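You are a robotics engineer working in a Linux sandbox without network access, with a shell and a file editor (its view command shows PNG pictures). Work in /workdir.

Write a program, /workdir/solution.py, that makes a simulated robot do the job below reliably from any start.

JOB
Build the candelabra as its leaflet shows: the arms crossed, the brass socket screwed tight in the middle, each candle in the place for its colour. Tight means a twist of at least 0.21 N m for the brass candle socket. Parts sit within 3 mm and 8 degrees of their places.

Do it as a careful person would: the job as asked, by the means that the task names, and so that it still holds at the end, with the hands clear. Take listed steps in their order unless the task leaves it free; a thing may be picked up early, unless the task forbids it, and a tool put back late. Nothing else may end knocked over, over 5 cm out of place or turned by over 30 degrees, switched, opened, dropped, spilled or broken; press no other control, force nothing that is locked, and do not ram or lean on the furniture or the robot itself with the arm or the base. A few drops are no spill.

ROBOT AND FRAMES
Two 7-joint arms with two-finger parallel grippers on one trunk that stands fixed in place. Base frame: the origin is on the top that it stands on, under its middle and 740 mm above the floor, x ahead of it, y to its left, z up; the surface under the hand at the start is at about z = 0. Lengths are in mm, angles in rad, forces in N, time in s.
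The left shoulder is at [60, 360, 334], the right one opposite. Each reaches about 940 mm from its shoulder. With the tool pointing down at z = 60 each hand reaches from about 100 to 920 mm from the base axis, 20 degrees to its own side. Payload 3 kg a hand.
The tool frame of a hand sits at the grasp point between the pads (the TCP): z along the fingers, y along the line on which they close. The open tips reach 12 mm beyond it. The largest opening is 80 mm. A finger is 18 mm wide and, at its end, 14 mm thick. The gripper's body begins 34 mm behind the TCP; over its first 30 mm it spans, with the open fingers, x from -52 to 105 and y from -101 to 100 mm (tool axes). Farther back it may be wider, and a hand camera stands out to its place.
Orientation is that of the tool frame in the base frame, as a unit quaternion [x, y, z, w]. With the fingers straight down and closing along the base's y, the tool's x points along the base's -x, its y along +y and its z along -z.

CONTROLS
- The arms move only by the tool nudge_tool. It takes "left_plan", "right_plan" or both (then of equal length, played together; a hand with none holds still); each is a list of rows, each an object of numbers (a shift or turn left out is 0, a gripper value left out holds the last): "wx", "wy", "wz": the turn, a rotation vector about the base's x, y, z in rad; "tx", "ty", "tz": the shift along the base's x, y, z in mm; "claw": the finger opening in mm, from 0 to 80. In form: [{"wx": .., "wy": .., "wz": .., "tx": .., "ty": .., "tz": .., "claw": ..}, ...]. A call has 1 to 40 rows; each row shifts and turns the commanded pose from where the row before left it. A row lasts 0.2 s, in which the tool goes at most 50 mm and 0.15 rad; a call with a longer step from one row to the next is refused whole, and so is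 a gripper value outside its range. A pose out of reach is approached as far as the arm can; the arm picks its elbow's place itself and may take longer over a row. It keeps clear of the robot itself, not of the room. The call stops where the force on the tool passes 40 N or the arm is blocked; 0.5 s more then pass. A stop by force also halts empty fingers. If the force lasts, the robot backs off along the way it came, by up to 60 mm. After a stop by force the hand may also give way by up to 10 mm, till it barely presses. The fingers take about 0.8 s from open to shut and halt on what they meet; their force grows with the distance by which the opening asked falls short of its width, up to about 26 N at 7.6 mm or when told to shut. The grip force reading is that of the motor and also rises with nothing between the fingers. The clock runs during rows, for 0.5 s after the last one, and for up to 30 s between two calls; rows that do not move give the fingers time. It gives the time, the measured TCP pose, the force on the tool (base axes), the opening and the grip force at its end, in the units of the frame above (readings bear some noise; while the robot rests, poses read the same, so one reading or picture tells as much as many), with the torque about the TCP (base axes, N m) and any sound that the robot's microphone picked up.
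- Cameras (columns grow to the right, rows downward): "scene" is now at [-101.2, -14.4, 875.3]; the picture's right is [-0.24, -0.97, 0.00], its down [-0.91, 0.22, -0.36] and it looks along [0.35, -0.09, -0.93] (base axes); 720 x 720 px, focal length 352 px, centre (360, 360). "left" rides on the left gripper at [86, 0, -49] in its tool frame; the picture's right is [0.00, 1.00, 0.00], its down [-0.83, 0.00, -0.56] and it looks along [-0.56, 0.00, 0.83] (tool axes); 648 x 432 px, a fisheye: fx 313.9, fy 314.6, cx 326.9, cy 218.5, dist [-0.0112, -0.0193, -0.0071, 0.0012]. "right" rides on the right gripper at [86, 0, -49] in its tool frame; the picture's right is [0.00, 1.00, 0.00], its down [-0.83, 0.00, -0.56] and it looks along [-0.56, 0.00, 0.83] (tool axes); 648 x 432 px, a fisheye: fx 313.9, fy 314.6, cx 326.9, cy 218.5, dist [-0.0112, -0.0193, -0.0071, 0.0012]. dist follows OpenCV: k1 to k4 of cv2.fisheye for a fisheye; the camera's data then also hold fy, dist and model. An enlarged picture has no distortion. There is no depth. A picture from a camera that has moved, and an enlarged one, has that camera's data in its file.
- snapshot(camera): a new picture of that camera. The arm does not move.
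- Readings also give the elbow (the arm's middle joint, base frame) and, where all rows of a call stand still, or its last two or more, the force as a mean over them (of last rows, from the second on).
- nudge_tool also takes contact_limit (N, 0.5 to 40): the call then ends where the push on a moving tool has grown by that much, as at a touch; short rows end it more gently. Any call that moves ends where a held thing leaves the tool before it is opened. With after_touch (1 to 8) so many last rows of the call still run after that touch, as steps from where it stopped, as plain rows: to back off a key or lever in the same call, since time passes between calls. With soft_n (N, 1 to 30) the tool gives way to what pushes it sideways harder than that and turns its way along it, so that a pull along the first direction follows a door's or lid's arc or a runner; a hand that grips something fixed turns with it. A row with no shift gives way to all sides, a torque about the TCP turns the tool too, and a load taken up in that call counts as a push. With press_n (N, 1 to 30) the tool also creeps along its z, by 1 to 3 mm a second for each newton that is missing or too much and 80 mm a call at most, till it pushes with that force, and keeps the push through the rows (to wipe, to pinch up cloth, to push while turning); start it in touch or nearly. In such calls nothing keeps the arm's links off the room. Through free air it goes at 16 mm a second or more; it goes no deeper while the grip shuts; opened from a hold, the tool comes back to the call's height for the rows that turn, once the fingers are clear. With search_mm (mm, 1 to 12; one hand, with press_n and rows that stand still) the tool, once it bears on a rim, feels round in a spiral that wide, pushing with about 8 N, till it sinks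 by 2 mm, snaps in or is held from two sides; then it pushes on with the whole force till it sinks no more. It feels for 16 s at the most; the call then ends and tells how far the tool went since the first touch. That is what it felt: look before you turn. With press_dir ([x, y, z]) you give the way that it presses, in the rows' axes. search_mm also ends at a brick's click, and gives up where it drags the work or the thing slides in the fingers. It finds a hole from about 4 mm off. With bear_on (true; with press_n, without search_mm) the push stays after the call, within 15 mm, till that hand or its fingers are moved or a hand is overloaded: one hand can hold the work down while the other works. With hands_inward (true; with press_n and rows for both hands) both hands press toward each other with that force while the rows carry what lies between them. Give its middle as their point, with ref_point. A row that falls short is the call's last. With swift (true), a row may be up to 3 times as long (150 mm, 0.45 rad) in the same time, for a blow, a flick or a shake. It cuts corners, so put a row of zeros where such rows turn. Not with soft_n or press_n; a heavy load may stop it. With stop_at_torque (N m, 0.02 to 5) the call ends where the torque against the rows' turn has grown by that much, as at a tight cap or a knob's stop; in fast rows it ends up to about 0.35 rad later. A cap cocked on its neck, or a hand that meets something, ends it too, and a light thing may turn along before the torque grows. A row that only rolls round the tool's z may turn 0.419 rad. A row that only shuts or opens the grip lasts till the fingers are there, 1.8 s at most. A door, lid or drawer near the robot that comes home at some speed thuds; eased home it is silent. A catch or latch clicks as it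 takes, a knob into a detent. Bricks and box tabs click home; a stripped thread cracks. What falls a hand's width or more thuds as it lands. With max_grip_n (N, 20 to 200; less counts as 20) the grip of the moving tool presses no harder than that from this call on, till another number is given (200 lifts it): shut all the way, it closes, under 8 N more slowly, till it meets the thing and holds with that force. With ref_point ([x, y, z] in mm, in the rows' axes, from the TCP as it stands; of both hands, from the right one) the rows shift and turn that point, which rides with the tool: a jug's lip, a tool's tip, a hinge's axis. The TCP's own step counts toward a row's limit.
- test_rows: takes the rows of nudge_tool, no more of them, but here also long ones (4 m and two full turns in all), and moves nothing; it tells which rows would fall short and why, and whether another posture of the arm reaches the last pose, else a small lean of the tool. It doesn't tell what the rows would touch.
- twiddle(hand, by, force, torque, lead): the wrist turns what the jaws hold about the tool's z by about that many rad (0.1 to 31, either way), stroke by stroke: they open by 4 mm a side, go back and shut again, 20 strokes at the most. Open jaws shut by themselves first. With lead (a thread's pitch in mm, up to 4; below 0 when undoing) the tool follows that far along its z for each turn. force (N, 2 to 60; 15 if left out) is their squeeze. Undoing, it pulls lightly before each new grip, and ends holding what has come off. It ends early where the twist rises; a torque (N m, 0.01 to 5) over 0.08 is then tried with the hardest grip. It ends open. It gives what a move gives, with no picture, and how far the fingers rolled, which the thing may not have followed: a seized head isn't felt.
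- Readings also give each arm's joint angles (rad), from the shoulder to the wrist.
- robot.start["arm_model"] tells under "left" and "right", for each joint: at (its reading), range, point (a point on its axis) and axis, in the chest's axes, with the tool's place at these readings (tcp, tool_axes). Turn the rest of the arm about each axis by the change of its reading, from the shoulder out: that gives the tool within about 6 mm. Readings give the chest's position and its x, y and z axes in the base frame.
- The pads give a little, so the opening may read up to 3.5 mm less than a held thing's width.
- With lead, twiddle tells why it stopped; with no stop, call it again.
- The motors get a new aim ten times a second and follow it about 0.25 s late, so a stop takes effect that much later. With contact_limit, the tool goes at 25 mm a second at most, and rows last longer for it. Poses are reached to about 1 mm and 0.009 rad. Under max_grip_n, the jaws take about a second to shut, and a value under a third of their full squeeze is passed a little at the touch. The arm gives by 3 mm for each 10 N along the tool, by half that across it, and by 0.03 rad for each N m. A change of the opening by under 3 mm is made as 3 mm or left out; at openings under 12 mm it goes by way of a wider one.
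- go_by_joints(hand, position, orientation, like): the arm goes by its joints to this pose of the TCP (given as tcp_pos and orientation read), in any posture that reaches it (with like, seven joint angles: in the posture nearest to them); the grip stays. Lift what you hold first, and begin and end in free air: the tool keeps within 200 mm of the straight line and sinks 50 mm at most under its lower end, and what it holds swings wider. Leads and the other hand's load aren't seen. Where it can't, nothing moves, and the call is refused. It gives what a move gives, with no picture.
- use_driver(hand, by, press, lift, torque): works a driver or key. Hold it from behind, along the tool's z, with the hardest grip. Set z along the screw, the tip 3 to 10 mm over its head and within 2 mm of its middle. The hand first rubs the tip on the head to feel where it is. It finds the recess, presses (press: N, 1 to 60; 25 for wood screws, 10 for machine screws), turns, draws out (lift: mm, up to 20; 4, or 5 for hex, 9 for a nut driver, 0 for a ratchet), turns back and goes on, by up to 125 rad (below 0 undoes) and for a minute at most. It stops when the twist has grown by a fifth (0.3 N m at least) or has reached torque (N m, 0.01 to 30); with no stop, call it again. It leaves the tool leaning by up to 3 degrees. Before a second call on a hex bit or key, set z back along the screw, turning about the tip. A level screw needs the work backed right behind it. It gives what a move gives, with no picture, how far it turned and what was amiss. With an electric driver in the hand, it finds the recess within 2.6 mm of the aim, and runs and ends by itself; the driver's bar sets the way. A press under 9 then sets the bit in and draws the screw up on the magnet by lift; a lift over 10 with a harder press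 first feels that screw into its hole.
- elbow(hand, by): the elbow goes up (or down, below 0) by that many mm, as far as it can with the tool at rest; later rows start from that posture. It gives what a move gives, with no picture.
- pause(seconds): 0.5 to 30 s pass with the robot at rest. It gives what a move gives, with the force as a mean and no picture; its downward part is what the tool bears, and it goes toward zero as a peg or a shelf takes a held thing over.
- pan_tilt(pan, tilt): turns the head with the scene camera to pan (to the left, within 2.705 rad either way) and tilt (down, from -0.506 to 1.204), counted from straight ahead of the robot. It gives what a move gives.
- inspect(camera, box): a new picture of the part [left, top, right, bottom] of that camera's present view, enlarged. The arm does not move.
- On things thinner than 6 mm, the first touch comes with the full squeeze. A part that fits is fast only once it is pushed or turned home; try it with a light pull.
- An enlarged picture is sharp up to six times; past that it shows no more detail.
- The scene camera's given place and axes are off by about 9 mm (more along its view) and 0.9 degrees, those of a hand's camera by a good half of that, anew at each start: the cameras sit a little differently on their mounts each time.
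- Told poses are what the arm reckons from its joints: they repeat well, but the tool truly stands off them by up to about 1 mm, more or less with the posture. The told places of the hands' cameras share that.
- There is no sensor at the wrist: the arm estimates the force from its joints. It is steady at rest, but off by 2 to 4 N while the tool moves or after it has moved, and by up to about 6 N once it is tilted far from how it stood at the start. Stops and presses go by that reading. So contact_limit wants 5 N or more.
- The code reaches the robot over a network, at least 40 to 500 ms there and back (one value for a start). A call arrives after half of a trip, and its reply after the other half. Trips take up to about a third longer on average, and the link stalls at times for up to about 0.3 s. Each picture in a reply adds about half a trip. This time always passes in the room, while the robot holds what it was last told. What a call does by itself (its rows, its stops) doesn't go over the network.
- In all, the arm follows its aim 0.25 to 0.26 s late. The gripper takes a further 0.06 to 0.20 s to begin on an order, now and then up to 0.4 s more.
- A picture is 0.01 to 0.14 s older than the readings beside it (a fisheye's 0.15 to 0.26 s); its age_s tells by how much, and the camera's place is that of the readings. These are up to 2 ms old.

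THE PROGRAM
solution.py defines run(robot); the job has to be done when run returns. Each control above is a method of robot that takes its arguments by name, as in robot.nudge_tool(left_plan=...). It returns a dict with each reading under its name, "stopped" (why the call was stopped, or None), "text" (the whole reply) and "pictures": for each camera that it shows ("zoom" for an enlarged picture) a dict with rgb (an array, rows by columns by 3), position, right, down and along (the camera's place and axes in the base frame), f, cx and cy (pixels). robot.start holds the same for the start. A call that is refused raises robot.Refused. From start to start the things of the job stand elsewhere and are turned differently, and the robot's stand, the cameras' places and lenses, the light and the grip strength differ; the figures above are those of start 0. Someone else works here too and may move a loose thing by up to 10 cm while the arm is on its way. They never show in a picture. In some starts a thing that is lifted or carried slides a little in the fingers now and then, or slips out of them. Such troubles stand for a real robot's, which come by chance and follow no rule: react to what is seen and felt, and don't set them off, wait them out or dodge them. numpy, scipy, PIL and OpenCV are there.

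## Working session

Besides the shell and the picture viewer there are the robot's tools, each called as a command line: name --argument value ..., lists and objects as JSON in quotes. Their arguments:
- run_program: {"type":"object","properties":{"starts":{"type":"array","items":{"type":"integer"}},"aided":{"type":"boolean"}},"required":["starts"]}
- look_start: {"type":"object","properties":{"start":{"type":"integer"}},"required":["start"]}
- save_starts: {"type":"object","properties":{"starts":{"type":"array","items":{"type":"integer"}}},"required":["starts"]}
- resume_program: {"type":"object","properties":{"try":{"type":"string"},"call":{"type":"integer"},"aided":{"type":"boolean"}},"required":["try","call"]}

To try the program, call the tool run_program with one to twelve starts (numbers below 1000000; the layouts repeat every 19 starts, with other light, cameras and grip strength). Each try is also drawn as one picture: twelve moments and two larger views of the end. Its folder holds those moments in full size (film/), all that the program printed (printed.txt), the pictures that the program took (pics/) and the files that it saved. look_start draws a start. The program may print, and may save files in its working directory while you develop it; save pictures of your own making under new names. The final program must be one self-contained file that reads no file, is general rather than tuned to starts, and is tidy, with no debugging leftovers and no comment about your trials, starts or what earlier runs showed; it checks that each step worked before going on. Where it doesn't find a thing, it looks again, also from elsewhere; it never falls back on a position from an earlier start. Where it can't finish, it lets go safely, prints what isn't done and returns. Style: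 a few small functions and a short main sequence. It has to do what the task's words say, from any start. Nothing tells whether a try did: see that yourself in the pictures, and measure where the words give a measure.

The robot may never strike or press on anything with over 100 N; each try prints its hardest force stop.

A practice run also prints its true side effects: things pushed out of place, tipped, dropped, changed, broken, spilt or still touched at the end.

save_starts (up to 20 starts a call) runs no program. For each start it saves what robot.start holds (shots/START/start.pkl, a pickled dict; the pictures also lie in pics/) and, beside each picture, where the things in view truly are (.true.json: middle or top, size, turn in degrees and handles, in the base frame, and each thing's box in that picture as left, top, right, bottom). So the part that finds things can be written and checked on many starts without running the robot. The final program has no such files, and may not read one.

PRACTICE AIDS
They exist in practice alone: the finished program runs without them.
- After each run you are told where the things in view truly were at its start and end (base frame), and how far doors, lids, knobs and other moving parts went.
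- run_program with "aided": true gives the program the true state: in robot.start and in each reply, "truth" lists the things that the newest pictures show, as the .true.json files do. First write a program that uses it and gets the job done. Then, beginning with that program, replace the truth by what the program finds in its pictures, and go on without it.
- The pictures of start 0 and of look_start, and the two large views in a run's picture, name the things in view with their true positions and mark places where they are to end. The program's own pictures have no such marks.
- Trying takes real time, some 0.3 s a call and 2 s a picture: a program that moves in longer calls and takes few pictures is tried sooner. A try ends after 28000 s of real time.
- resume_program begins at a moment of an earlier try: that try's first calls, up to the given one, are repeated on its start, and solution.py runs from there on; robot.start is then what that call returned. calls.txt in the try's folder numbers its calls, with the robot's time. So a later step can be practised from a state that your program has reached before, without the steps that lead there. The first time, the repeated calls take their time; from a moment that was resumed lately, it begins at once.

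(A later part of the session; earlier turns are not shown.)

run_program --starts '[1,3,4,7,8,10,12,14]'

```text
start 1: the program ran to its end; ended at 1518 s after 1217 calls; force stops 0; side effects: none; picture: runs/017_start1/film.png
truly, at the start (base frame, mm): candelabra foot middle [407.0, 101.0, 67.0], turned 93.0 degrees; long wooden bead middle [133.0, 183.0, 17.0], turned -16.0 degrees; long candle arm middle [179.0, 511.0, 13.0], turned 127.0 degrees; round wooden bead middle [354.0, 332.0, 13.0], turned -71.0 degrees; short candle arm middle [302.0, 474.0, 13.0], turned 95.0 degrees; brass collar middle [278.0, 296.0, 6.0], turned -131.0 degrees; drip pan middle [278.0, 65.0, 5.0], turned -89.0 degrees; drip pan middle [385.0, -33.0, 5.0], turned -79.0 degrees; silver candle socket middle [245.0, 241.0, 20.0], turned -89.0 degrees; drip pan middle [77.0, 74.0, 5.0], turned -98.0 degrees; silver candle socket middle [340.0, -98.0, 20.0], turned 57.0 degrees; drip pan middle [171.0, 60.0, 5.0], turned 158.0 degrees; silver candle socket middle [145.0, -118.0, 20.0], turned -47.0 degrees; drip pan middle [285.0, -172.0, 5.0], turned -156.0 degrees; silver candle socket middle [267.0, -255.0, 20.0], turned -140.0 degrees; red dinner candle middle [420.0, 511.0, 50.0], turned -93.0 degrees
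truly, at the end (base frame, mm): candelabra foot middle [362.0, 160.0, 67.0], turned 91.0 degrees; long candle arm middle [362.0, 160.0, 76.0], turned 177.0 degrees; round wooden bead middle [362.0, 160.0, 86.0], turned 78.0 degrees; short candle arm middle [362.0, 160.0, 111.0], turned 91.0 degrees; drip pan middle [362.0, 159.0, 124.0], turned -74.0 degrees; drip pan middle [462.0, 156.0, 77.0], turned 9.0 degrees; silver candle socket middle [232.0, 2.0, 20.0], turned -149.0 degrees; drip pan middle [361.0, 228.0, 112.0], turned -76.0 degrees; silver candle socket middle [348.0, -57.0, 13.0], turned 176.0 degrees; drip pan middle [262.0, 165.0, 77.0], turned 96.0 degrees; silver candle socket middle [262.0, 165.0, 96.0], turned 141.0 degrees; drip pan middle [364.0, 92.0, 112.0], turned -140.0 degrees; silver candle socket middle [462.0, 155.0, 96.0], turned -173.0 degrees; red dinner candle middle [420.0, 511.0, 50.0], turned -93.0 degrees; cream dinner candle middle [426.0, 603.0, 50.0], turned -93.0 degrees; cream dinner candle middle [417.0, 465.0, 50.0], turned -93.0 degrees
('Not done (gave up after six tries):', 'silver socket, silver socket, red candle, cream candle, cream candle, orange candle, orange candle')

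start 3: the program ran to its end; ended at 572 s after 529 calls; force stops 0; side effects: none; picture: runs/017_start3/film.png
truly, at the start (base frame, mm): candelabra foot middle [220.0, 60.0, 67.0], turned 41.0 degrees; long wooden bead middle [568.0, 483.0, 17.0], turned -45.0 degrees; long candle arm middle [167.0, 333.0, 13.0], turned -100.0 degrees; round wooden bead middle [623.0, 391.0, 13.0], turned 2.0 degrees; short candle arm middle [288.0, 239.0, 13.0], turned 57.0 degrees; brass collar middle [374.0, 447.0, 6.0], turned 157.0 degrees; drip pan middle [336.0, -378.0, 5.0], turned 172.0 degrees; drip pan middle [348.0, -37.0, 5.0], turned 154.0 degrees; silver candle socket middle [423.0, 8.0, 20.0], turned -30.0 degrees; drip pan middle [518.0, 63.0, 5.0], turned -38.0 degrees; silver candle socket middle [363.0, -218.0, 20.0], turned 36.0 degrees; drip pan middle [147.0, -100.0, 5.0], turned 179.0 degrees; silver candle socket middle [213.0, -297.0, 20.0], turned 75.0 degrees; drip pan middle [109.0, -233.0, 5.0], turned -85.0 degrees; silver candle socket middle [460.0, -253.0, 20.0], turned -161.0 degrees; red dinner candle middle [459.0, 307.0, 50.0], turned -88.0 degrees
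truly, at the end (base frame, mm): candelabra foot middle [220.0, 60.0, 67.0], turned 41.0 degrees; long wooden bead middle [220.0, 60.0, 47.0], turned -123.0 degrees; long candle arm middle [167.0, 333.0, 13.0], turned -100.0 degrees; round wooden bead middle [623.0, 391.0, 13.0], turned 2.0 degrees; short candle arm middle [288.0, 239.0, 13.0], turned 57.0 degrees; brass collar middle [374.0, 447.0, 6.0], turned 157.0 degrees; drip pan middle [336.0, -378.0, 5.0], turned 172.0 degrees; drip pan middle [348.0, -37.0, 5.0], turned 154.0 degrees; silver candle socket middle [423.0, 8.0, 20.0], turned -30.0 degrees; drip pan middle [518.0, 63.0, 5.0], turned -38.0 degrees; silver candle socket middle [363.0, -218.0, 20.0], turned 36.0 degrees; drip pan middle [147.0, -100.0, 5.0], turned 179.0 degrees; silver candle socket middle [370.0, -301.0, 20.0], turned 105.0 degrees; drip pan middle [270.0, -140.0, 5.0], turned -133.0 degrees; silver candle socket middle [460.0, -253.0, 20.0], turned -161.0 degrees; red dinner candle middle [459.0, 307.0, 50.0], turned -88.0 degrees
('Not done (gave up after six tries):', 'long arm, round bead, short arm, brass collar, drip pan, brass socket, drip pan, drip pan, drip pan, drip pan

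start 4: the program ran to its end; ended at 1535 s after 1102 calls; force stops 0; side effects: none; picture: runs/017_start4/film.png
truly, at the start (base frame, mm): candelabra foot middle [546.0, -77.0, 67.0], turned 93.0 degrees; long wooden bead middle [566.0, 175.0, 17.0], turned -135.0 degrees; long candle arm middle [173.0, 4.0, 13.0], turned -83.0 degrees; round wooden bead middle [200.0, -154.0, 13.0], turned -93.0 degrees; short candle arm middle [320.0, 298.0, 13.0], turned 99.0 degrees; brass collar middle [393.0, 304.0, 6.0], turned 145.0 degrees; drip pan middle [263.0, -22.0, 5.0], turned 30.0 degrees; drip pan middle [281.0, -383.0, 5.0], turned 166.0 degrees; silver candle socket middle [279.0, -118.0, 20.0], turned -169.0 degrees; silver candle socket middle [324.0, -308.0, 20.0], turned -177.0 degrees; drip pan middle [408.0, -172.0, 5.0], turned 102.0 degrees; silver candle socket middle [438.0, -377.0, 20.0], turned 24.0 degrees; drip pan middle [396.0, -444.0, 5.0], turned 119.0 degrees; silver candle socket middle [294.0, -517.0, 20.0], turned 74.0 degrees; red dinner candle middle [411.0, 82.0, 50.0], turned -108.0 degrees; cream dinner candle middle [439.0, 170.0, 50.0], turned -108.0 degrees
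truly, at the end (base frame, mm): candelabra foot middle [546.0, -77.0, 67.0], turned 93.0 degrees; long wooden bead middle [546.0, -77.0, 47.0], turned -149.0 degrees; long candle arm middle [546.0, -77.0, 76.0], turned -84.0 degrees; round wooden bead middle [547.0, -77.0, 86.0], turned -62.0 degrees; short candle arm middle [546.0, -77.0, 111.0], turned 1.0 degrees; brass collar middle [546.0, -77.0, 114.0], turned 160.0 degrees; drip pan middle [536.0, 23.0, 77.0], turned 65.0 degrees; drip pan middle [281.0, -383.0, 5.0], turned 166.0 degrees; silver candle socket middle [279.0, -118.0, 20.0], turned -169.0 degrees; silver candle socket middle [324.0, -308.0, 20.0], turned -177.0 degrees; drip pan middle [547.0, -77.0, 124.0], turned 106.0 degrees; silver candle socket middle [438.0, -377.0, 20.0], turned 24.0 degrees; drip pan middle [557.0, -176.0, 78.0], turned -159.0 degrees; silver candle socket middle [294.0, -517.0, 20.0], turned 74.0 degrees; red dinner candle middle [411.0, 82.0, 50.0], turned -108.0 degrees; cream dinner candle middle [439.0, 170.0, 50.0], turned -108.0 degrees
('Not done (gave up after six tries):', 'drip pan, drip pan, drip pan, silver socket, silver socket, silver socket, silver socket, red candle, cream c

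start 7: the program ran to its end; ended at 782 s after 494 calls; force stops 0; side effects: none; picture: runs/017_start7/film.png
truly, at the start (base frame, mm): candelabra foot middle [365.0, 103.0, 67.0], turned 117.0 degrees; long wooden bead middle [399.0, -33.0, 17.0], turned 132.0 degrees; long candle arm middle [56.0, 178.0, 13.0], turned 138.0 degrees; round wooden bead middle [415.0, 500.0, 13.0], turned 94.0 degrees; short candle arm middle [243.0, 331.0, 13.0], turned -96.0 degrees; brass collar middle [486.0, 72.0, 6.0], turned -79.0 degrees; drip pan middle [123.0, -80.0, 5.0], turned -88.0 degrees; drip pan middle [413.0, -370.0, 5.0], turned -53.0 degrees; silver candle socket middle [474.0, -12.0, 20.0], turned -84.0 degrees; drip pan middle [150.0, -260.0, 5.0], turned 99.0 degrees; silver candle socket middle [321.0, -141.0, 20.0], turned 19.0 degrees; drip pan middle [314.0, -412.0, 5.0], turned 6.0 degrees; silver candle socket middle [332.0, -235.0, 20.0], turned -146.0 degrees; drip pan middle [266.0, -47.0, 5.0], turned -70.0 degrees; silver candle socket middle [338.0, -321.0, 20.0], turned 105.0 degrees; red dinner candle middle [500.0, 339.0, 50.0], turned -92.0 degrees
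truly, at the end (base frame, mm): candelabra foot middle [365.0, 103.0, 67.0], turned 117.0 degrees; long wooden bead middle [399.0, -33.0, 17.0], turned 132.0 degrees; long candle arm middle [56.0, 178.0, 13.0], turned 138.0 degrees; round wooden bead middle [415.0, 500.0, 13.0], turned 94.0 degrees; short candle arm middle [371.0, 281.0, 13.0], turned -165.0 degrees; brass collar middle [486.0, 72.0, 6.0], turned -79.0 degrees; drip pan middle [123.0, -80.0, 5.0], turned -88.0 degrees; drip pan middle [413.0, -370.0, 5.0], turned -53.0 degrees; silver candle socket middle [474.0, -12.0, 20.0], turned -84.0 degrees; drip pan middle [390.0, -180.0, 5.0], turned 98.0 degrees; silver candle socket middle [321.0, -141.0, 20.0], turned 19.0 degrees; drip pan middle [314.0, -412.0, 5.0], turned 6.0 degrees; silver candle socket middle [332.0, -235.0, 20.0], turned -146.0 degrees; drip pan middle [266.0, -47.0, 5.0], turned -70.0 degrees; silver candle socket middle [338.0, -321.0, 20.0], turned 105.0 degrees; red dinner candle middle [500.0, 339.0, 50.0], turned -92.0 degrees
('Not done (gave up after six tries):', 'long bead, long arm, round bead, short arm, brass collar, drip pan, brass socket, drip pan, drip pan, drip pa

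start 8: the program ran to its end; ended at 540 s after 392 calls; force stops 0; side effects: none; picture: runs/017_start8/film.png
truly, at the start (base frame, mm): candelabra foot middle [239.0, -11.0, 67.0], turned 158.0 degrees; long wooden bead middle [166.0, 295.0, 17.0], turned 46.0 degrees; long candle arm middle [487.0, 60.0, 13.0], turned 66.0 degrees; round wooden bead middle [6.0, 88.0, 13.0], turned 103.0 degrees; short candle arm middle [249.0, 159.0, 13.0], turned -100.0 degrees; brass collar middle [119.0, 113.0, 6.0], turned -40.0 degrees; drip pan middle [86.0, -64.0, 5.0], turned 30.0 degrees; silver candle socket middle [335.0, -234.0, 20.0], turned 179.0 degrees; drip pan middle [230.0, -407.0, 5.0], turned 59.0 degrees; silver candle socket middle [401.0, -281.0, 20.0], turned 79.0 degrees; drip pan middle [137.0, -199.0, 5.0], turned -10.0 degrees; silver candle socket middle [314.0, -312.0, 20.0], turned 87.0 degrees; drip pan middle [231.0, -307.0, 5.0], turned 77.0 degrees; silver candle socket middle [406.0, -425.0, 20.0], turned -135.0 degrees; red dinner candle middle [345.0, 204.0, 50.0], turned -102.0 degrees; cream dinner candle middle [365.0, 293.0, 50.0], turned -102.0 degrees
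truly, at the end (base frame, mm): candelabra foot middle [239.0, -11.0, 67.0], turned 158.0 degrees; long wooden bead middle [166.0, 295.0, 17.0], turned 46.0 degrees; long candle arm middle [487.0, 60.0, 13.0], turned 66.0 degrees; round wooden bead middle [6.0, 88.0, 13.0], turned 103.0 degrees; short candle arm middle [249.0, 159.0, 13.0], turned -100.0 degrees; brass collar middle [119.0, 113.0, 6.0], turned -40.0 degrees; drip pan middle [86.0, -64.0, 5.0], turned 30.0 degrees; drip pan middle [156.0, -522.0, 5.0], turned -138.0 degrees; silver candle socket middle [335.0, -234.0, 20.0], turned 179.0 degrees; drip pan middle [230.0, -407.0, 5.0], turned 59.0 degrees; silver candle socket middle [401.0, -281.0, 20.0], turned 79.0 degrees; drip pan middle [137.0, -199.0, 5.0], turned -10.0 degrees; silver candle socket middle [314.0, -312.0, 20.0], turned 87.0 degrees; drip pan middle [231.0, -307.0, 5.0], turned 77.0 degrees; silver candle socket middle [406.0, -425.0, 20.0], turned -135.0 degrees; red dinner candle middle [345.0, 204.0, 50.0], turned -102.0 degrees
('Not done (gave up after six tries):', 'long bead, long arm, round bead, short arm, brass collar, drip pan, brass socket, drip pan, drip pan, drip pa

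start 10: the program ran to its end; ended at 79 s after 66 calls; force stops 0; side effects: none; picture: runs/017_start10/film.png
truly, at the start (base frame, mm): candelabra foot middle [196.0, -193.0, 67.0], turned 143.0 degrees; long wooden bead middle [232.0, -58.0, 17.0], turned -106.0 degrees; long candle arm middle [255.0, 130.0, 13.0], turned -90.0 degrees; round wooden bead middle [481.0, -185.0, 13.0], turned -56.0 degrees; short candle arm middle [333.0, 88.0, 13.0], turned -63.0 degrees; brass collar middle [356.0, 287.0, 6.0], turned -176.0 degrees; drip pan middle [147.0, -40.0, 5.0], turned 32.0 degrees; drip pan middle [384.0, -580.0, 5.0], turned -179.0 degrees; silver candle socket middle [453.0, -85.0, 20.0], turned -113.0 degrees; silver candle socket middle [320.0, -213.0, 20.0], turned -158.0 degrees; drip pan middle [390.0, -280.0, 5.0], turned -90.0 degrees; silver candle socket middle [265.0, -413.0, 20.0], turned -157.0 degrees; drip pan middle [408.0, -175.0, 5.0], turned 170.0 degrees; silver candle socket middle [441.0, -491.0, 20.0], turned 79.0 degrees; red dinner candle middle [450.0, 114.0, 50.0], turned -85.0 degrees; cream dinner candle middle [443.0, 205.0, 50.0], turned -85.0 degrees
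truly, at the end (base frame, mm): candelabra foot middle [196.0, -193.0, 67.0], turned 143.0 degrees; long wooden bead middle [232.0, -58.0, 17.0], turned -106.0 degrees; long candle arm middle [255.0, 130.0, 13.0], turned -90.0 degrees; round wooden bead middle [481.0, -185.0, 13.0], turned -56.0 degrees; short candle arm middle [333.0, 88.0, 13.0], turned -63.0 degrees; brass collar middle [356.0, 287.0, 6.0], turned -176.0 degrees; drip pan middle [147.0, -40.0, 5.0], turned 32.0 degrees; drip pan middle [384.0, -580.0, 5.0], turned -179.0 degrees; silver candle socket middle [453.0, -85.0, 20.0], turned -113.0 degrees; drip pan middle [93.0, -466.0, 5.0], turned -155.0 degrees; silver candle socket middle [320.0, -213.0, 20.0], turned -158.0 degrees; drip pan middle [390.0, -280.0, 5.0], turned -90.0 degrees; silver candle socket middle [265.0, -413.0, 20.0], turned -157.0 degrees; drip pan middle [408.0, -175.0, 5.0], turned 170.0 degrees; silver candle socket middle [441.0, -491.0, 20.0], turned 79.0 degrees; red dinner candle middle [450.0, 114.0, 50.0], turned -85.0 degrees
('Not done (gave up after six tries):', 'long bead, long arm, round bead, short arm, brass collar, drip pan, brass socket, drip pan, drip pan, drip pa

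start 12: the program ran to its end; ended at 923 s after 575 calls; force stops 0; side effects: none; picture: runs/017_start12/film.png
truly, at the start (base frame, mm): candelabra foot middle [230.0, -44.0, 67.0], turned 144.0 degrees; long wooden bead middle [299.0, -254.0, 17.0], turned 110.0 degrees; long candle arm middle [331.0, 222.0, 13.0], turned -87.0 degrees; round wooden bead middle [606.0, -9.0, 13.0], turned -85.0 degrees; short candle arm middle [151.0, 165.0, 13.0], turned -46.0 degrees; brass collar middle [423.0, -8.0, 6.0], turned 18.0 degrees; drip pan middle [283.0, -324.0, 5.0], turned -112.0 degrees; drip pan middle [274.0, -492.0, 5.0], turned 34.0 degrees; silver candle socket middle [425.0, -104.0, 20.0], turned -168.0 degrees; drip pan middle [194.0, -502.0, 5.0], turned -9.0 degrees; silver candle socket middle [204.0, -319.0, 20.0], turned 160.0 degrees; drip pan middle [371.0, -491.0, 5.0], turned 23.0 degrees; silver candle socket middle [378.0, -385.0, 20.0], turned 93.0 degrees; drip pan middle [387.0, -190.0, 5.0], turned 59.0 degrees; silver candle socket middle [426.0, -404.0, 20.0], turned -154.0 degrees; red dinner candle middle [407.0, 162.0, 50.0], turned -87.0 degrees
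truly, at the end (base frame, mm): candelabra foot middle [230.0, -44.0, 67.0], turned 144.0 degrees; long wooden bead middle [299.0, -254.0, 17.0], turned 110.0 degrees; long candle arm middle [331.0, 222.0, 13.0], turned -87.0 degrees; round wooden bead middle [606.0, -9.0, 13.0], turned -85.0 degrees; short candle arm middle [151.0, 165.0, 13.0], turned -46.0 degrees; brass collar middle [423.0, -8.0, 6.0], turned 18.0 degrees; drip pan middle [283.0, -324.0, 5.0], turned -112.0 degrees; drip pan middle [274.0, -492.0, 5.0], turned 34.0 degrees; silver candle socket middle [425.0, -104.0, 20.0], turned -168.0 degrees; drip pan middle [194.0, -502.0, 5.0], turned -9.0 degrees; silver candle socket middle [370.0, -301.0, 20.0], turned -110.0 degrees; drip pan middle [371.0, -491.0, 5.0], turned 23.0 degrees; silver candle socket middle [378.0, -385.0, 20.0], turned 93.0 degrees; drip pan middle [387.0, -190.0, 5.0], turned 59.0 degrees; silver candle socket middle [426.0, -404.0, 20.0], turned -154.0 degrees; red dinner candle middle [407.0, 162.0, 50.0], turned -87.0 degrees
('Not done (gave up after six tries):', 'long bead, long arm, round bead, short arm, brass collar, drip pan, brass socket, drip pan, drip pan, drip pa

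start 14: the program ran to its end; ended at 959 s after 735 calls; force stops 0; side effects: none; picture: runs/017_start14/film.png
truly, at the start (base frame, mm): candelabra foot middle [373.0, -104.0, 67.0], turned 169.0 degrees; long wooden bead middle [347.0, 195.0, 17.0], turned -85.0 degrees; long candle arm middle [293.0, 181.0, 13.0], turned -85.0 degrees; round wooden bead middle [113.0, -178.0, 13.0], turned 16.0 degrees; short candle arm middle [37.0, 143.0, 13.0], turned 30.0 degrees; brass collar middle [237.0, 91.0, 6.0], turned -13.0 degrees; drip pan middle [257.0, -87.0, 5.0], turned -178.0 degrees; drip pan middle [291.0, -296.0, 5.0], turned 123.0 degrees; silver candle socket middle [362.0, -298.0, 20.0], turned -126.0 degrees; drip pan middle [286.0, -599.0, 5.0], turned 31.0 degrees; silver candle socket middle [355.0, -208.0, 20.0], turned 142.0 degrees; drip pan middle [430.0, -608.0, 5.0], turned 129.0 degrees; silver candle socket middle [454.0, -326.0, 20.0], turned 29.0 degrees; drip pan middle [249.0, -200.0, 5.0], turned -68.0 degrees; silver candle socket middle [397.0, -444.0, 20.0], turned 177.0 degrees; red dinner candle middle [436.0, 149.0, 50.0], turned -73.0 degrees
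truly, at the end (base frame, mm): candelabra foot middle [373.0, -104.0, 67.0], turned 169.0 degrees; long wooden bead middle [347.0, 195.0, 17.0], turned -85.0 degrees; long candle arm middle [293.0, 181.0, 13.0], turned -85.0 degrees; round wooden bead middle [113.0, -178.0, 13.0], turned 16.0 degrees; short candle arm middle [530.0, 340.0, 13.0], turned 150.0 degrees; brass collar middle [237.0, 91.0, 6.0], turned -13.0 degrees; drip pan middle [211.0, 19.0, 5.0], turned 167.0 degrees; drip pan middle [291.0, -296.0, 5.0], turned 123.0 degrees; silver candle socket middle [362.0, -298.0, 20.0], turned -126.0 degrees; drip pan middle [352.0, -381.0, 5.0], turned 46.0 degrees; silver candle socket middle [355.0, -208.0, 20.0], turned 142.0 degrees; drip pan middle [430.0, -608.0, 5.0], turned 129.0 degrees; silver candle socket middle [454.0, -326.0, 20.0], turned 29.0 degrees; drip pan middle [249.0, -200.0, 5.0], turned -68.0 degrees; silver candle socket middle [397.0, -444.0, 20.0], turned 177.0 degrees; red dinner candle middle [436.0, 149.0, 50.0], turned -73.0 degrees
('Not done (gave up after six tries):', 'long bead, long arm, round bead, short arm, brass collar, drip pan, brass socket, drip pan, drip pan, drip pa
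```

```bash
cd /workdir; for k in 1 3 4 7 8 10 12 14; do echo "== $k"; grep -E "PRINT|SET_ASIDE|rehearse|REFUSED|real " runs/017_start$k/log.txt | sed 's/  */ /g; s/\[ /[/g; s/ \]/]/g' | cut -c1-170 | head -24; done
```

```text
== 1
 35 38.0| PRINT Setback: the foot is not where it was
 135 139.7| rehearse [361.81 158.81 0.] yaw 0.015 lean 0.000 1.12
 135 139.7| rehearse [361.81 158.81 0.] yaw 1.585 lean 0.000 1.13
 135 139.7| SET_ASIDE drip pan [77.42 73.66 0.] yaw 0.000 lean 0.000
 155 172.7| SET_ASIDE brass socket [532.9 469.11 15.] yaw 1.562 lean 1.571
 217 257.4| go_by_joints left {'position': [360.87, 159.57, 223.0]} REFUSED it found no way there; nothing moved
 242 287.6| go_by_joints left {'position': [361.68, 158.73, 227.0]} REFUSED it found no way there; nothing moved
 268 320.2| go_by_joints left {'position': [444.21, 576.62, 172.14]} REFUSED it found no way there; nothing moved
 269 322.6| PRINT Setback: the short arm slipped out of the fingers
 319 379.0| go_by_joints right {'position': [277.16, 296.85, 64.0]} REFUSED it found no way there; nothing moved
 327 389.3| go_by_joints right {'position': [276.59, 296.25, 108.91]} REFUSED it found no way there; nothing moved
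 574 759.0| PRINT Setback: the silver socket slipped out of the fingers
 628 815.9| go_by_joints right {'position': [262.18, 164.23, 242.9]} REFUSED it found no way there; nothing moved
 662 856.0| PRINT Setback: the silver socket would not go on
 762 965.4| PRINT Setback: the silver socket would not go on
 814 1027.7| PRINT Setback: the silver socket would not go on
 827 1044.6| SET_ASIDE silver socket [243.92 241.61 0.12] yaw -0.000 lean 0.000
 936 1174.5| PRINT Setback: the silver socket would not go on
 949 1189.9| SET_ASIDE silver socket [230.36 1.33 0.17] yaw -0.000 lean 0.000
1041 1293.8| PRINT Setback: the silver socket would not go on
1054 1308.6| SET_ASIDE silver socket [230.4 -0.85 -0.09] yaw -0.000 lean 0.000
1132 1402.1| PRINT Setback: the silver socket would not go on
1145 1417.5| SET_ASIDE silver socket [230.96 1.84 0.1] yaw 0.000 lean 0.000
1214 1511.7| PRINT Setback: the silver socket slipped out of the fingers
== 3
 153 166.2| rehearse [220.73 60.57 0.] yaw -0.813 lean 0.000 2.84
 153 166.2| rehearse [220.73 60.57 0.] yaw 0.758 lean 0.000 2.65
 153 166.2| SET_ASIDE drip pan [110.04 -233.4 -0.] yaw 0.000 lean 0.000
 206 195.6| SET_ASIDE brass socket [389.2 385.77 15.] yaw -2.297 lean 1.571
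 216 205.2| PRINT Setback: the brass socket is not where it was
 230 220.2| rehearse [220.66 60.68 0.] yaw 0.735 lean 0.000 3.34
 230 220.2| rehearse [220.66 60.68 0.] yaw 2.305 lean 0.000 2.83
 230 220.2| SET_ASIDE brass socket [389.5 385.63 15.] yaw -2.300 lean 1.571
 246 243.8| go_by_joints left {'position': [512.5, 163.12, 142.1]} REFUSED it found no way there; nothing moved
 252 258.0| SET_ASIDE silver socket [214.14 -298. 0.] yaw -0.000 lean 0.000
 258 260.8| go_by_joints left {'position': [214.78, -297.63, 78.91]} REFUSED it found no way there; nothing moved
 296 312.0| SET_ASIDE long arm [167.87 333. 0.] yaw 1.402 lean 0.000
 296 312.0| PRINT Setback: no way to move the long arm
 305 320.6| SET_ASIDE long arm [167.87 333. 0.] yaw 1.402 lean 0.000
 305 320.6| PRINT Setback: no way to move the long arm
 364 379.7| SET_ASIDE long arm [168.44 331.73 -0.] yaw 1.401 lean 0.000
 364 379.7| PRINT Setback: no way to move the long arm
 406 421.3| SET_ASIDE long arm [168.15 333.86 0.] yaw 1.401 lean 0.000
 406 421.3| PRINT Setback: no way to move the long arm
 460 484.9| SET_ASIDE long arm [167.61 332.87 0.] yaw 1.402 lean 0.000
 460 484.9| PRINT Setback: no way to move the long arm
 527 566.2| SET_ASIDE long arm [168.4 331.38 0.] yaw 1.402 lean 0.000
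 527 566.2| PRINT Setback: no way to move the long arm
 527 566.2| PRINT Not done (gave up after six tries): long arm, round bead, short arm, brass collar, drip pan, brass socket, drip pan, drip pan, drip pan, drip pan, silve
== 4
 142 184.4| rehearse [546.2 -76.7 0.] yaw 0.022 lean 0.000 inf
 142 184.4| rehearse [546.2 -76.7 0.] yaw 1.593 lean 0.000 2.48
 142 184.4| SET_ASIDE brass socket [548.71 67.24 15.] yaw 2.018 lean 1.571
 249 334.0| go_by_joints right {'position': [321.45, 297.33, 109.08]} REFUSED it found no way there; nothing moved
 255 342.7| PRINT Setback: the short arm does not sit well in the fingers
 407 513.6| PRINT Setback: the brass socket is not in its place
 456 593.8| PRINT Setback: the brass socket is not in its place
 495 641.1| PRINT Setback: the brass socket is not in its place
 625 847.0| PRINT Setback: the drip pan slipped out of the fingers
 726 984.6| PRINT Setback: could not find: drip pan
 819 1119.4| PRINT Setback: could not find: drip pan
 912 1258.8| PRINT Setback: could not find: drip pan
1005 1393.7| PRINT Setback: could not find: drip pan
1100 1528.0| PRINT Setback: could not find: drip pan
1100 1528.0| PRINT Not done (gave up after six tries): drip pan, drip pan, drip pan, silver socket, silver socket, silver socket, silver socket, red candle, cream candle,
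1102 1534.8| real 1650 cpu 140
== 7
 138 190.0| rehearse [364.84 102.13 0.] yaw 0.386 lean 0.000 1.31
 138 190.0| rehearse [364.84 102.13 0.] yaw 1.957 lean 0.000 1.40
 138 190.0| SET_ASIDE short arm [243.07 330.73 0.] yaw 1.466 lean 0.000
 155 226.0| go_by_joints right {'position': [243.24, 329.12, 172.34]} REFUSED it found no way there; nothing moved
 161 239.6| SET_ASIDE drip pan [148.49 -260.03 0.] yaw -0.000 lean 0.000
 175 260.4| PRINT Setback: the drip pan is not where it was
 201 299.2| rehearse [364.06 102.98 0.] yaw 0.512 lean 0.000 1.20
 201 299.2| rehearse [364.06 102.98 0.] yaw 2.083 lean 0.000 1.70
 201 299.2| SET_ASIDE drip pan [200.2 -337.27 0.] yaw -0.000 lean 0.000
 217 324.0| go_by_joints left {'position': [201.22, -336.25, 66.65]} REFUSED it found no way there; nothing moved
 225 338.2| go_by_joints left {'position': [202.63, -337.41, 111.24]} REFUSED it found no way there; nothing moved
 231 349.5| SET_ASIDE brass socket [351.04 376.22 15.] yaw 3.003 lean 1.571
 239 358.9| go_by_joints left {'position': [321.73, 382.06, 121.8]} REFUSED it found no way there; nothing moved
 240 362.9| PRINT Setback: the left arm did not get through
 286 426.0| rehearse [363.87 103.19 0.] yaw 0.477 lean 0.000 1.39
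 286 426.0| rehearse [363.87 103.19 0.] yaw 2.047 lean 0.000 1.73
 286 426.0| SET_ASIDE brass socket [349.77 375.43 15.] yaw 3.002 lean 1.571
 298 455.5| PRINT Setback: the fingers met something beside the brass socket
 343 516.2| rehearse [363.96 103.27 0.] yaw 0.472 lean 0.000 2.76
 343 516.2| rehearse [363.96 103.27 0.] yaw 2.043 lean 0.000 2.00
 343 516.2| SET_ASIDE brass socket [351.81 375.94 15.] yaw 2.999 lean 1.571
 355 544.8| PRINT Setback: the fingers met something beside the brass socket
 424 654.8| rehearse [364.05 103.22 0.] yaw 2.084 lean 0.000 2.40
 424 654.8| rehearse [364.05 103.22 0.] yaw -2.629 lean 0.000 2.11
== 8
 108 132.5| rehearse [238.29 -10.57 0.] yaw -0.368 lean 0.000 1.24
 108 132.5| rehearse [238.29 -10.57 0.] yaw 1.202 lean 0.000 2.08
 108 132.5| SET_ASIDE round bead [4.49 88.77 0.] yaw -0.000 lean 0.000
 113 141.9| PRINT Setback: no clear way for the left arm
 125 157.6| rehearse [238.41 -10.53 0.] yaw -0.382 lean 0.000 2.32
 125 157.6| rehearse [238.41 -10.53 0.] yaw 1.188 lean 0.000 2.22
 125 157.6| SET_ASIDE round bead [4.27 88.88 0.] yaw -0.000 lean 0.000
 129 157.6| PRINT Setback: no clear way for the left arm
 190 241.2| rehearse [238.27 -10.79 0.] yaw 1.155 lean 0.000 2.53
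 190 241.2| rehearse [238.27 -10.79 0.] yaw 2.726 lean 0.000 2.40
 190 241.2| SET_ASIDE round bead [4.34 88.68 0.] yaw -0.000 lean 0.000
 194 241.2| PRINT Setback: no clear way for the left arm
 247 314.3| rehearse [238.29 -9.45 0.] yaw 2.745 lean 0.000 2.22
 247 314.3| rehearse [238.29 -9.45 0.] yaw -1.967 lean 0.000 2.90
 247 314.3| SET_ASIDE round bead [6.8 88.39 0.] yaw 0.000 lean 0.000
 251 327.1| PRINT Setback: no clear way for the left arm
 310 408.2| rehearse [238.35 -9.6 0.] yaw 2.751 lean 0.000 3.60
 310 408.2| rehearse [238.35 -9.6 0.] yaw -1.962 lean 0.000 3.00
 310 408.2| SET_ASIDE round bead [4.41 89. 0.] yaw -0.000 lean 0.000
 316 421.2| PRINT Setback: no clear way for the left arm
 386 523.5| rehearse [238.58 -10.42 0.] yaw -1.948 lean 0.000 3.16
 386 523.5| rehearse [238.58 -10.42 0.] yaw -0.377 lean 0.000 3.96
 386 523.5| SET_ASIDE round bead [4.22 89.04 -0.] yaw -0.000 lean 0.000
 390 523.5| PRINT Setback: no clear way for the left arm
== 10
 43 54.1| PRINT Setback: too few sights of the foot
 48 59.2| PRINT Setback: too few sights of the foot
 52 62.1| PRINT Setback: too few sights of the foot
 56 66.4| PRINT Setback: too few sights of the foot
 60 70.7| PRINT Setback: too few sights of the foot
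 64 73.6| PRINT Setback: too few sights of the foot
 64 73.6| PRINT Not done (gave up after six tries): long bead, long arm, round bead, short arm, brass collar, drip pan, brass socket, drip pan, drip pan, drip pan, drip p
 66 78.9| real 114 cpu 7
== 12
 104 151.7| PRINT Setback: could not find: foot
 250 372.1| rehearse [229.6 -44.25 0.] yaw -0.627 lean 0.000 1.40
 250 372.1| rehearse [229.6 -44.25 0.] yaw 0.944 lean 0.000 1.97
 250 372.1| SET_ASIDE brass socket [247.59 195.66 15.] yaw 0.427 lean 1.571
 270 419.9| go_by_joints left {'position': [424.13, -5.0, 122.15]} REFUSED it found no way there; nothing moved
 277 436.4| SET_ASIDE silver socket [203.47 -319.64 0.] yaw -0.000 lean 0.000
 284 442.9| go_by_joints left {'position': [204.18, -319.45, 78.91]} REFUSED it found no way there; nothing moved
 297 467.2| SET_ASIDE silver socket [377.45 -385.67 0.] yaw -0.000 lean 0.000
 308 485.3| PRINT Setback: the silver socket is not where it was
 320 502.4| rehearse [229.47 -44.17 0.] yaw -0.621 lean 0.000 2.55
 320 502.4| rehearse [229.47 -44.17 0.] yaw 0.949 lean 0.000 2.23
 320 502.4| SET_ASIDE brass socket [370. 400. 15.] yaw 3.142 lean 1.571
 332 528.2| PRINT Setback: the fingers met something beside the brass socket
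 374 588.8| rehearse [229.62 -44.04 0.] yaw 0.936 lean 0.000 2.95
 374 588.8| rehearse [229.62 -44.04 0.] yaw 2.507 lean 0.000 2.66
 374 588.8| SET_ASIDE brass socket [368.9 399.1 15.] yaw 3.141 lean 1.571
 385 614.1| PRINT Setback: the fingers met something beside the brass socket
 430 677.7| rehearse [229.67 -44.51 0.] yaw 2.507 lean 0.000 3.24
 430 677.7| rehearse [229.67 -44.51 0.] yaw -2.206 lean 0.000 2.66
 430 677.7| SET_ASIDE brass socket [369.72 400.49 15.] yaw 3.140 lean 1.571
 441 701.9| PRINT Setback: the fingers met something beside the brass socket
 509 808.7| rehearse [229.48 -44.26 0.] yaw -2.201 lean 0.000 2.78
 509 808.7| rehearse [229.48 -44.26 0.] yaw -0.631 lean 0.000 2.86
 509 808.7| SET_ASIDE brass socket [369.46 399.81 15.] yaw 3.141 lean 1.571
== 14
 106 123.8| PRINT Setback: could not find: foot
 187 236.3| PRINT Setback: could not find: foot
 269 350.6| PRINT Setback: could not find: foot
 396 496.3| rehearse [373.31 -103.92 0.] yaw -0.166 lean 0.000 1.20
 396 496.3| rehearse [373.31 -103.92 0.] yaw 1.404 lean 0.000 1.27
 396 496.3| SET_ASIDE short arm [35.94 143.83 -0.] yaw 0.518 lean 0.000
 401 505.4| PRINT Setback: no clear way for the left arm
 413 519.4| rehearse [373.04 -103.82 0.] yaw -0.191 lean 0.000 1.40
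 413 519.4| rehearse [373.04 -103.82 0.] yaw 1.380 lean 0.000 1.51
 413 519.4| SET_ASIDE short arm [36.01 144.03 0.] yaw 0.519 lean 0.000
 420 534.7| go_by_joints left {'position': [36.54, 144.54, 65.65]} REFUSED it found no way there; nothing moved
 421 539.6| PRINT Setback: the left arm did not get through
 467 591.2| rehearse [372.22 -103.86 0.] yaw -0.143 lean 0.000 1.92
 467 591.2| rehearse [372.22 -103.86 0.] yaw 1.427 lean 0.000 1.56
 467 591.2| SET_ASIDE short arm [36.35 143.43 0.] yaw 0.519 lean 0.000
 473 604.2| PRINT Setback: no clear way for the left arm
 522 663.0| rehearse [373.26 -104.01 0.] yaw 1.390 lean 0.000 1.80
 522 663.0| rehearse [373.26 -104.01 0.] yaw 2.961 lean 0.000 2.10
 522 663.0| SET_ASIDE short arm [36.5 144.29 0.] yaw 0.519 lean 0.000
 545 703.8| SET_ASIDE drip pan [255.75 -86.31 0.] yaw 0.000 lean 0.000
 563 727.9| SET_ASIDE drip pan [285.16 -598.59 0.] yaw -0.000 lean 0.000
 583 759.2| SET_ASIDE brass socket [384.09 335.63 15.] yaw 1.333 lean 1.571
 592 770.5| go_by_joints left {'position': [389.42, 365.04, 121.8]} REFUSED it found no way there; nothing moved
 598 778.4| PRINT Setback: the fingers met something beside the brass socket
```

```bash
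cd /workdir; cat > dev/w <<'EOF'
#!/bin/bash
awk -v a=${2:-0} -v b=${3:-99999} '$1+0>=a && $1+0<=b' /workdir/runs/$1/log.txt | sed 's/  */ /g; s/\[ /[/g; s/ \]/]/g; s/-\?0\.\([] ]\)/0\1/g; s/position=//; s/contact_limit/cl/; s/rows=[0-9]* //; s/ 0 0 0\]/]/' | cut -c1-${4:-210}
EOF
chmod +x dev/w; grep -n "SCREW" runs/017_start{1,4}/log.txt; dev/w 017_start4 352 412 230 | grep -v "claw=42\|by=\[0 0 -4" 
```

```text
runs/017_start1/log.txt:351: 390  455.9| SCREW 
runs/017_start4/log.txt:344: 353  459.8| SCREW 
runs/017_start4/log.txt:424: 416  521.3| SCREW 
runs/017_start4/log.txt:466: 465  602.6| SCREW 
runs/017_start4/log.txt:497: 504  650.0| SCREW 
 352 459.8| nudge l by=[0 0 41.1] -> [545.6, -76.4, 199.1] F [-0.3, 1.1, -0.5] T [-0.02, -0.15, 0.04] gap 42.5 0.1 
 353 459.8| fit sighted BRASS_SOCKET pic 353 [545.64 -76.1 127.62] yaw 1.593 lean 0.000 moved [-0.49 0.6 -0.28] seen 0.74
 353 459.8| SCREW 
 358 462.7| nudge l by=[0 0 0] claw=46.0 -> [545.6, -76.4, 199.0] F [-0.2, 1.3, -0.5] T [-0.04, -0.13, 0.04] gap 46.2 0.1 
 359 465.7| go_by l [546.13, -76.7, 206.9] -> [545.9, -76.7, 207.1] F [-2.2, -0.7, -1.6] T [0.13, -0.36, 0.13] gap 46.2 0.1 q [0.69 0.45 0.04 1.78 -0.02 0.91 1.53] 
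 361 466.9| fit locate BRASS_SOCKET pic 361 [545.67 -76.28 127.44] yaw 1.593 lean 0.000 moved [-0.46 0.42 -0.46] seen 0.73
 362 468.5| nudge l by=[-0.46 0.42 -28.46] -> [546.3, -76.4, 179.0] F [-0.5, 0.8, 0.0] T [0.15, -0.03, 0.18] gap 46.2 0.0 
 363 470.2| nudge l cl=10 by=[0 0 -22.] -> [545.8, -76.6, 156.7] F [0.7, -0.7, -0.7] T [0.02, -0.12, -0.02] gap 46.2 0.0 
 364 471.1| nudge l by=[0 0 -1.54] -> [545.4, -76.6, 155.6] F [0.8, -0.4, -0.2] T [0.16, 0.03, 0.09] gap 46.2 0.0 
 365 472.9| nudge l by=[0 0 0] claw=0.0 -> [545.2, -76.3, 155.3] F [-1.1, 1.4, 2.2] T [0.14, 0.0, 0.09] gap 29.6 31.0 
 367 475.3| nudge l stop_at_torque=0.18 by=[0 0 -0.57 0 0 -2.88] -> [545.2, -76.3, 155.3] F [0.8, -0.5, -0.4] T [0.17, -0.3, 0.21] gap 29.6 30.4 STOPPED stopped in row 3 (left hand): the torque grew by the amount asked; the comman
 367 475.3| stroke False twist 0.11 yaw -2.532
 369 477.5| nudge l by=[0.47 0.02 -0.4 0 0 0.18] -> [545.8, -76.1, 155.3] F [1.3, -1.5, -0.3] T [0.23, -0.01, 0.02] gap 41.8 0.2 
 370 479.3| nudge l by=[0 0 0] claw=0.0 -> [545.9, -76.0, 155.3] F [1.4, -1.5, -0.1] T [0.24, -0.01, 0.04] gap 29.2 30.9 
 372 481.1| nudge l by=[0 0 0 0 0 -0.03] -> [545.9, -76.1, 155.3] F [-1.5, 1.6, 7.5] T [0.21, 0.14, -0.02] gap 29.2 30.7 
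 372 481.1| twist -0.06 yaw -2.388
 373 482.0| nudge l by=[0 0 0 0 0 -0.03] -> [545.9, -76.1, 155.3] F [-1.5, 1.1, 7.7] T [0.29, 0.18, 0.05] gap 29.2 31.3 
 373 482.0| twist 0.01 yaw -2.414
 374 482.9| nudge l by=[0 0 0 0 0 -0.03] -> [545.9, -76.1, 155.3] F [-1.7, 1.0, 7.4] T [0.35, 0.05, -0.02] gap 29.2 31.5 
 374 482.9| twist -0.06 yaw -2.450
 375 483.8| nudge l by=[0 0 0 0 0 -0.03] -> [546.0, -76.1, 155.3] F [-1.4, 1.6, 7.8] T [0.24, -0.02, 0.01] gap 29.2 31.0 
 375 483.8| twist -0.03 yaw -2.475
 376 484.7| nudge l by=[0 0 0 0 0 -0.03] -> [546.0, -76.2, 155.3] F [-1.8, 1.0, 8.3] T [0.47, -0.07, 0.08] gap 29.2 30.7 
 376 484.7| twist 0.04 yaw -2.505
 377 485.6| nudge l by=[0 0 0 0 0 -0.03] -> [546.0, -76.2, 155.3] F [-1.0, 1.2, 8.3] T [0.31, 0.15, -0.07] gap 29.2 30.9 
 377 485.6| twist -0.11 yaw -2.540
 378 486.5| nudge l by=[0 0 0 0 0 -0.03] -> [546.0, -76.2, 155.3] F [-1.9, 0.2, 8.1] T [0.4, -0.06, 0.11] gap 29.2 31.2 
 378 486.5| twist 0.07 yaw -2.564
 379 487.4| nudge l by=[0 0 0 0 0 -0.03] -> [546.0, -76.2, 155.2] F [-3.0, 1.2, 8.2] T [0.28, -0.23, 0.03] gap 29.2 30.6 
 379 487.4| twist -0.01 yaw -2.601
 380 488.3| nudge l by=[0 0 0 0 0 -0.03] -> [546.1, -76.3, 155.2] F [-3.6, 0.9, 8.3] T [0.38, -0.1, 0.03] gap 29.2 31.1 
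 380 488.3| twist -0.01 yaw -2.626
 381 489.2| nudge l by=[0 0 0 0 0 -0.03] -> [546.1, -76.3, 155.2] F [-3.2, 1.5, 8.0] T [0.23, -0.05, 0.09] gap 29.2 30.8 
 381 489.2| twist 0.05 yaw -2.655
 382 490.1| nudge l by=[0 0 0 0 0 -0.03] -> [546.1, -76.3, 155.2] F [-3.0, 2.1, 7.8] T [0.08, -0.09, 0.06] gap 29.2 31.1 
 382 490.1| twist 0.02 yaw -2.684
 383 491.0| nudge l by=[0 0 0 0 0 -0.03] -> [546.1, -76.3, 155.2] F [-2.1, 1.7, 7.7] T [0.25, -0.16, 0.12] gap 29.2 30.8 
 383 491.0| twist 0.08 yaw -2.719
 384 491.9| nudge l by=[0 0 0 0 0 -0.03] -> [546.1, -76.3, 155.2] F [-2.2, 1.6, 8.3] T [0.28, -0.1, 0.11] gap 29.2 31.1 
 384 491.9| twist 0.07 yaw -2.743
 385 492.8| nudge l by=[0 0 0 0 0 -0.03] -> [546.1, -76.4, 155.2] F [-2.4, 1.7, 8.3] T [0.21, -0.04, 0.08] gap 29.2 31.0 
 385 492.8| twist 0.04 yaw -2.777
 386 493.6| nudge l by=[0 0 0 0 0 -0.03] -> [546.1, -76.4, 155.2] F [-2.5, 1.6, 7.7] T [0.25, 0.02, 0.09] gap 29.2 31.3 
 386 493.6| twist 0.05 yaw -2.806
 387 494.5| nudge l by=[0 0 0 0 0 -0.03] -> [546.2, -76.4, 155.2] F [-2.8, 2.8, 7.4] T [0.06, -0.13, 0.1] gap 29.2 30.6 
 387 494.5| twist 0.06 yaw -2.836
 388 495.4| nudge l by=[0 0 0 0 0 -0.03] -> [546.2, -76.4, 155.2] F [-2.7, 2.2, 7.4] T [0.22, -0.2, 0.08] gap 29.2 30.8 
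 388 495.4| twist 0.04 yaw -2.867
 389 496.3| nudge l by=[0 0 0 0 0 -0.03] -> [546.2, -76.5, 155.1] F [-2.3, 2.7, 7.6] T [0.21, -0.19, 0.24] gap 29.2 31.0 
 389 496.3| twist 0.20 yaw -2.897
 390 497.2| nudge l by=[0 0 0 0 0 -0.03] -> [546.2, -76.5, 155.1] F [-3.4, 3.2, 7.9] T [0.16, -0.19, 0.23] gap 29.2 30.7 
 390 497.2| twist 0.19 yaw -2.929
 391 498.1| nudge l by=[0 0 0 0 0 -0.03] -> [546.2, -76.5, 155.1] F [-3.7, 2.9, 8.3] T [0.15, -0.32, 0.16] gap 29.2 30.3 
 391 498.1| twist 0.12 yaw -2.953
 392 499.0| nudge l by=[0 0 0 0 0 -0.03] -> [546.2, -76.5, 155.1] F [-2.8, 2.9, 8.1] T [0.12, -0.4, 0.1] gap 29.2 31.4 
 392 499.0| twist 0.06 yaw -2.983
 393 499.9| nudge l by=[0 0 0 0 0 -0.03] -> [546.3, -76.6, 155.1] F [-4.2, 3.1, 8.0] T [0.05, -0.19, 0.09] gap 29.2 31.0 
 393 499.9| twist 0.05 yaw -3.018
 394 500.9| nudge l by=[0 0 0 0 0 -0.03] -> [546.3, -76.6, 155.1] F [-3.8, 2.8, 7.2] T [0.18, -0.05, 0.18] gap 29.2 31.2 
 394 500.9| twist 0.14 yaw -3.048
 395 501.8| nudge l by=[0 0 0 0 0 -0.03] -> [546.3, -76.6, 155.1] F [-3.2, 2.8, 6.7] T [0.2, -0.15, 0.34] gap 29.2 31.1 
 395 501.8| twist 0.30 yaw -3.078
 396 502.6| nudge l by=[0 0 0 0 0 -0.03] -> [546.3, -76.5, 154.8] F [-3.1, 2.9, 7.1] T [-0.04, -0.04, 0.19] gap 29.2 30.4 
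 396 502.6| twist 0.15 yaw -3.110
 396 502.6| stroke False twist 0.15 yaw -3.110
 398 505.8| nudge l by=[0 0 40] -> [545.7, -76.3, 190.3] F [-0.2, -0.5, -1.1] T [0.29, -0.24, -0.05] gap 42.2 0.0 
 399 505.8| fit sighted BRASS_SOCKET pic 399 [545.77 -76.64 127.62] yaw 1.593 lean 0.001 moved [-0.36 0.07 4.72] seen 0.73
 401 507.5| go_by l [546.13, -76.7, 211.44] -> [546.6, -76.1, 211.7] F [0.8, 0.1, -1.9] T [0.1, -0.03, -0.02] gap 42.2 0.0 q [0.57 0.45 0.18 1.78 -0.09 0.92 0.85] 
 403 508.7| fit sighted BRASS_SOCKET pic 403 [545.98 -76.58 127.43] yaw 1.593 lean 0.002 moved [-0.16 0.12 4.53] seen 0.77
 405 512.4| go_by l [546.13, -76.7, 211.44] -> [546.1, -76.2, 211.5] F [-1.3, -0.2, 0.0] T [0.11, -0.36, 0.19] gap 42.2 0.0 q [0.55 0.45 0.2 1.78 -0.11 0.93 -0.73] 
 407 513.6| fit sighted BRASS_SOCKET pic 407 [546. -76.31 127.51] yaw 1.593 lean 0.001 moved [-0.13 0.4 4.61] seen 0.71
 407 513.6| PRINT Setback: the brass socket is not in its place
 407 513.6| RECOVER 
 409 516.2| go_by l [509.06, -42.97, 369.75] -> [509.1, -42.3, 369.6] F [0.6, 0.0, -1.0] T [0.15, -0.1, 0.06] gap 42.2 0.0 q [0.64 0.4 0.11 1.38 -0.04 1.71 0.02] 
 411 517.4| fit track_foot peg pic 411 [545.83 -76.81 -0.15] yaw 1.593 lean 0.000 moved [-0.3 -0.11 -0.15] seen 0.38
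```

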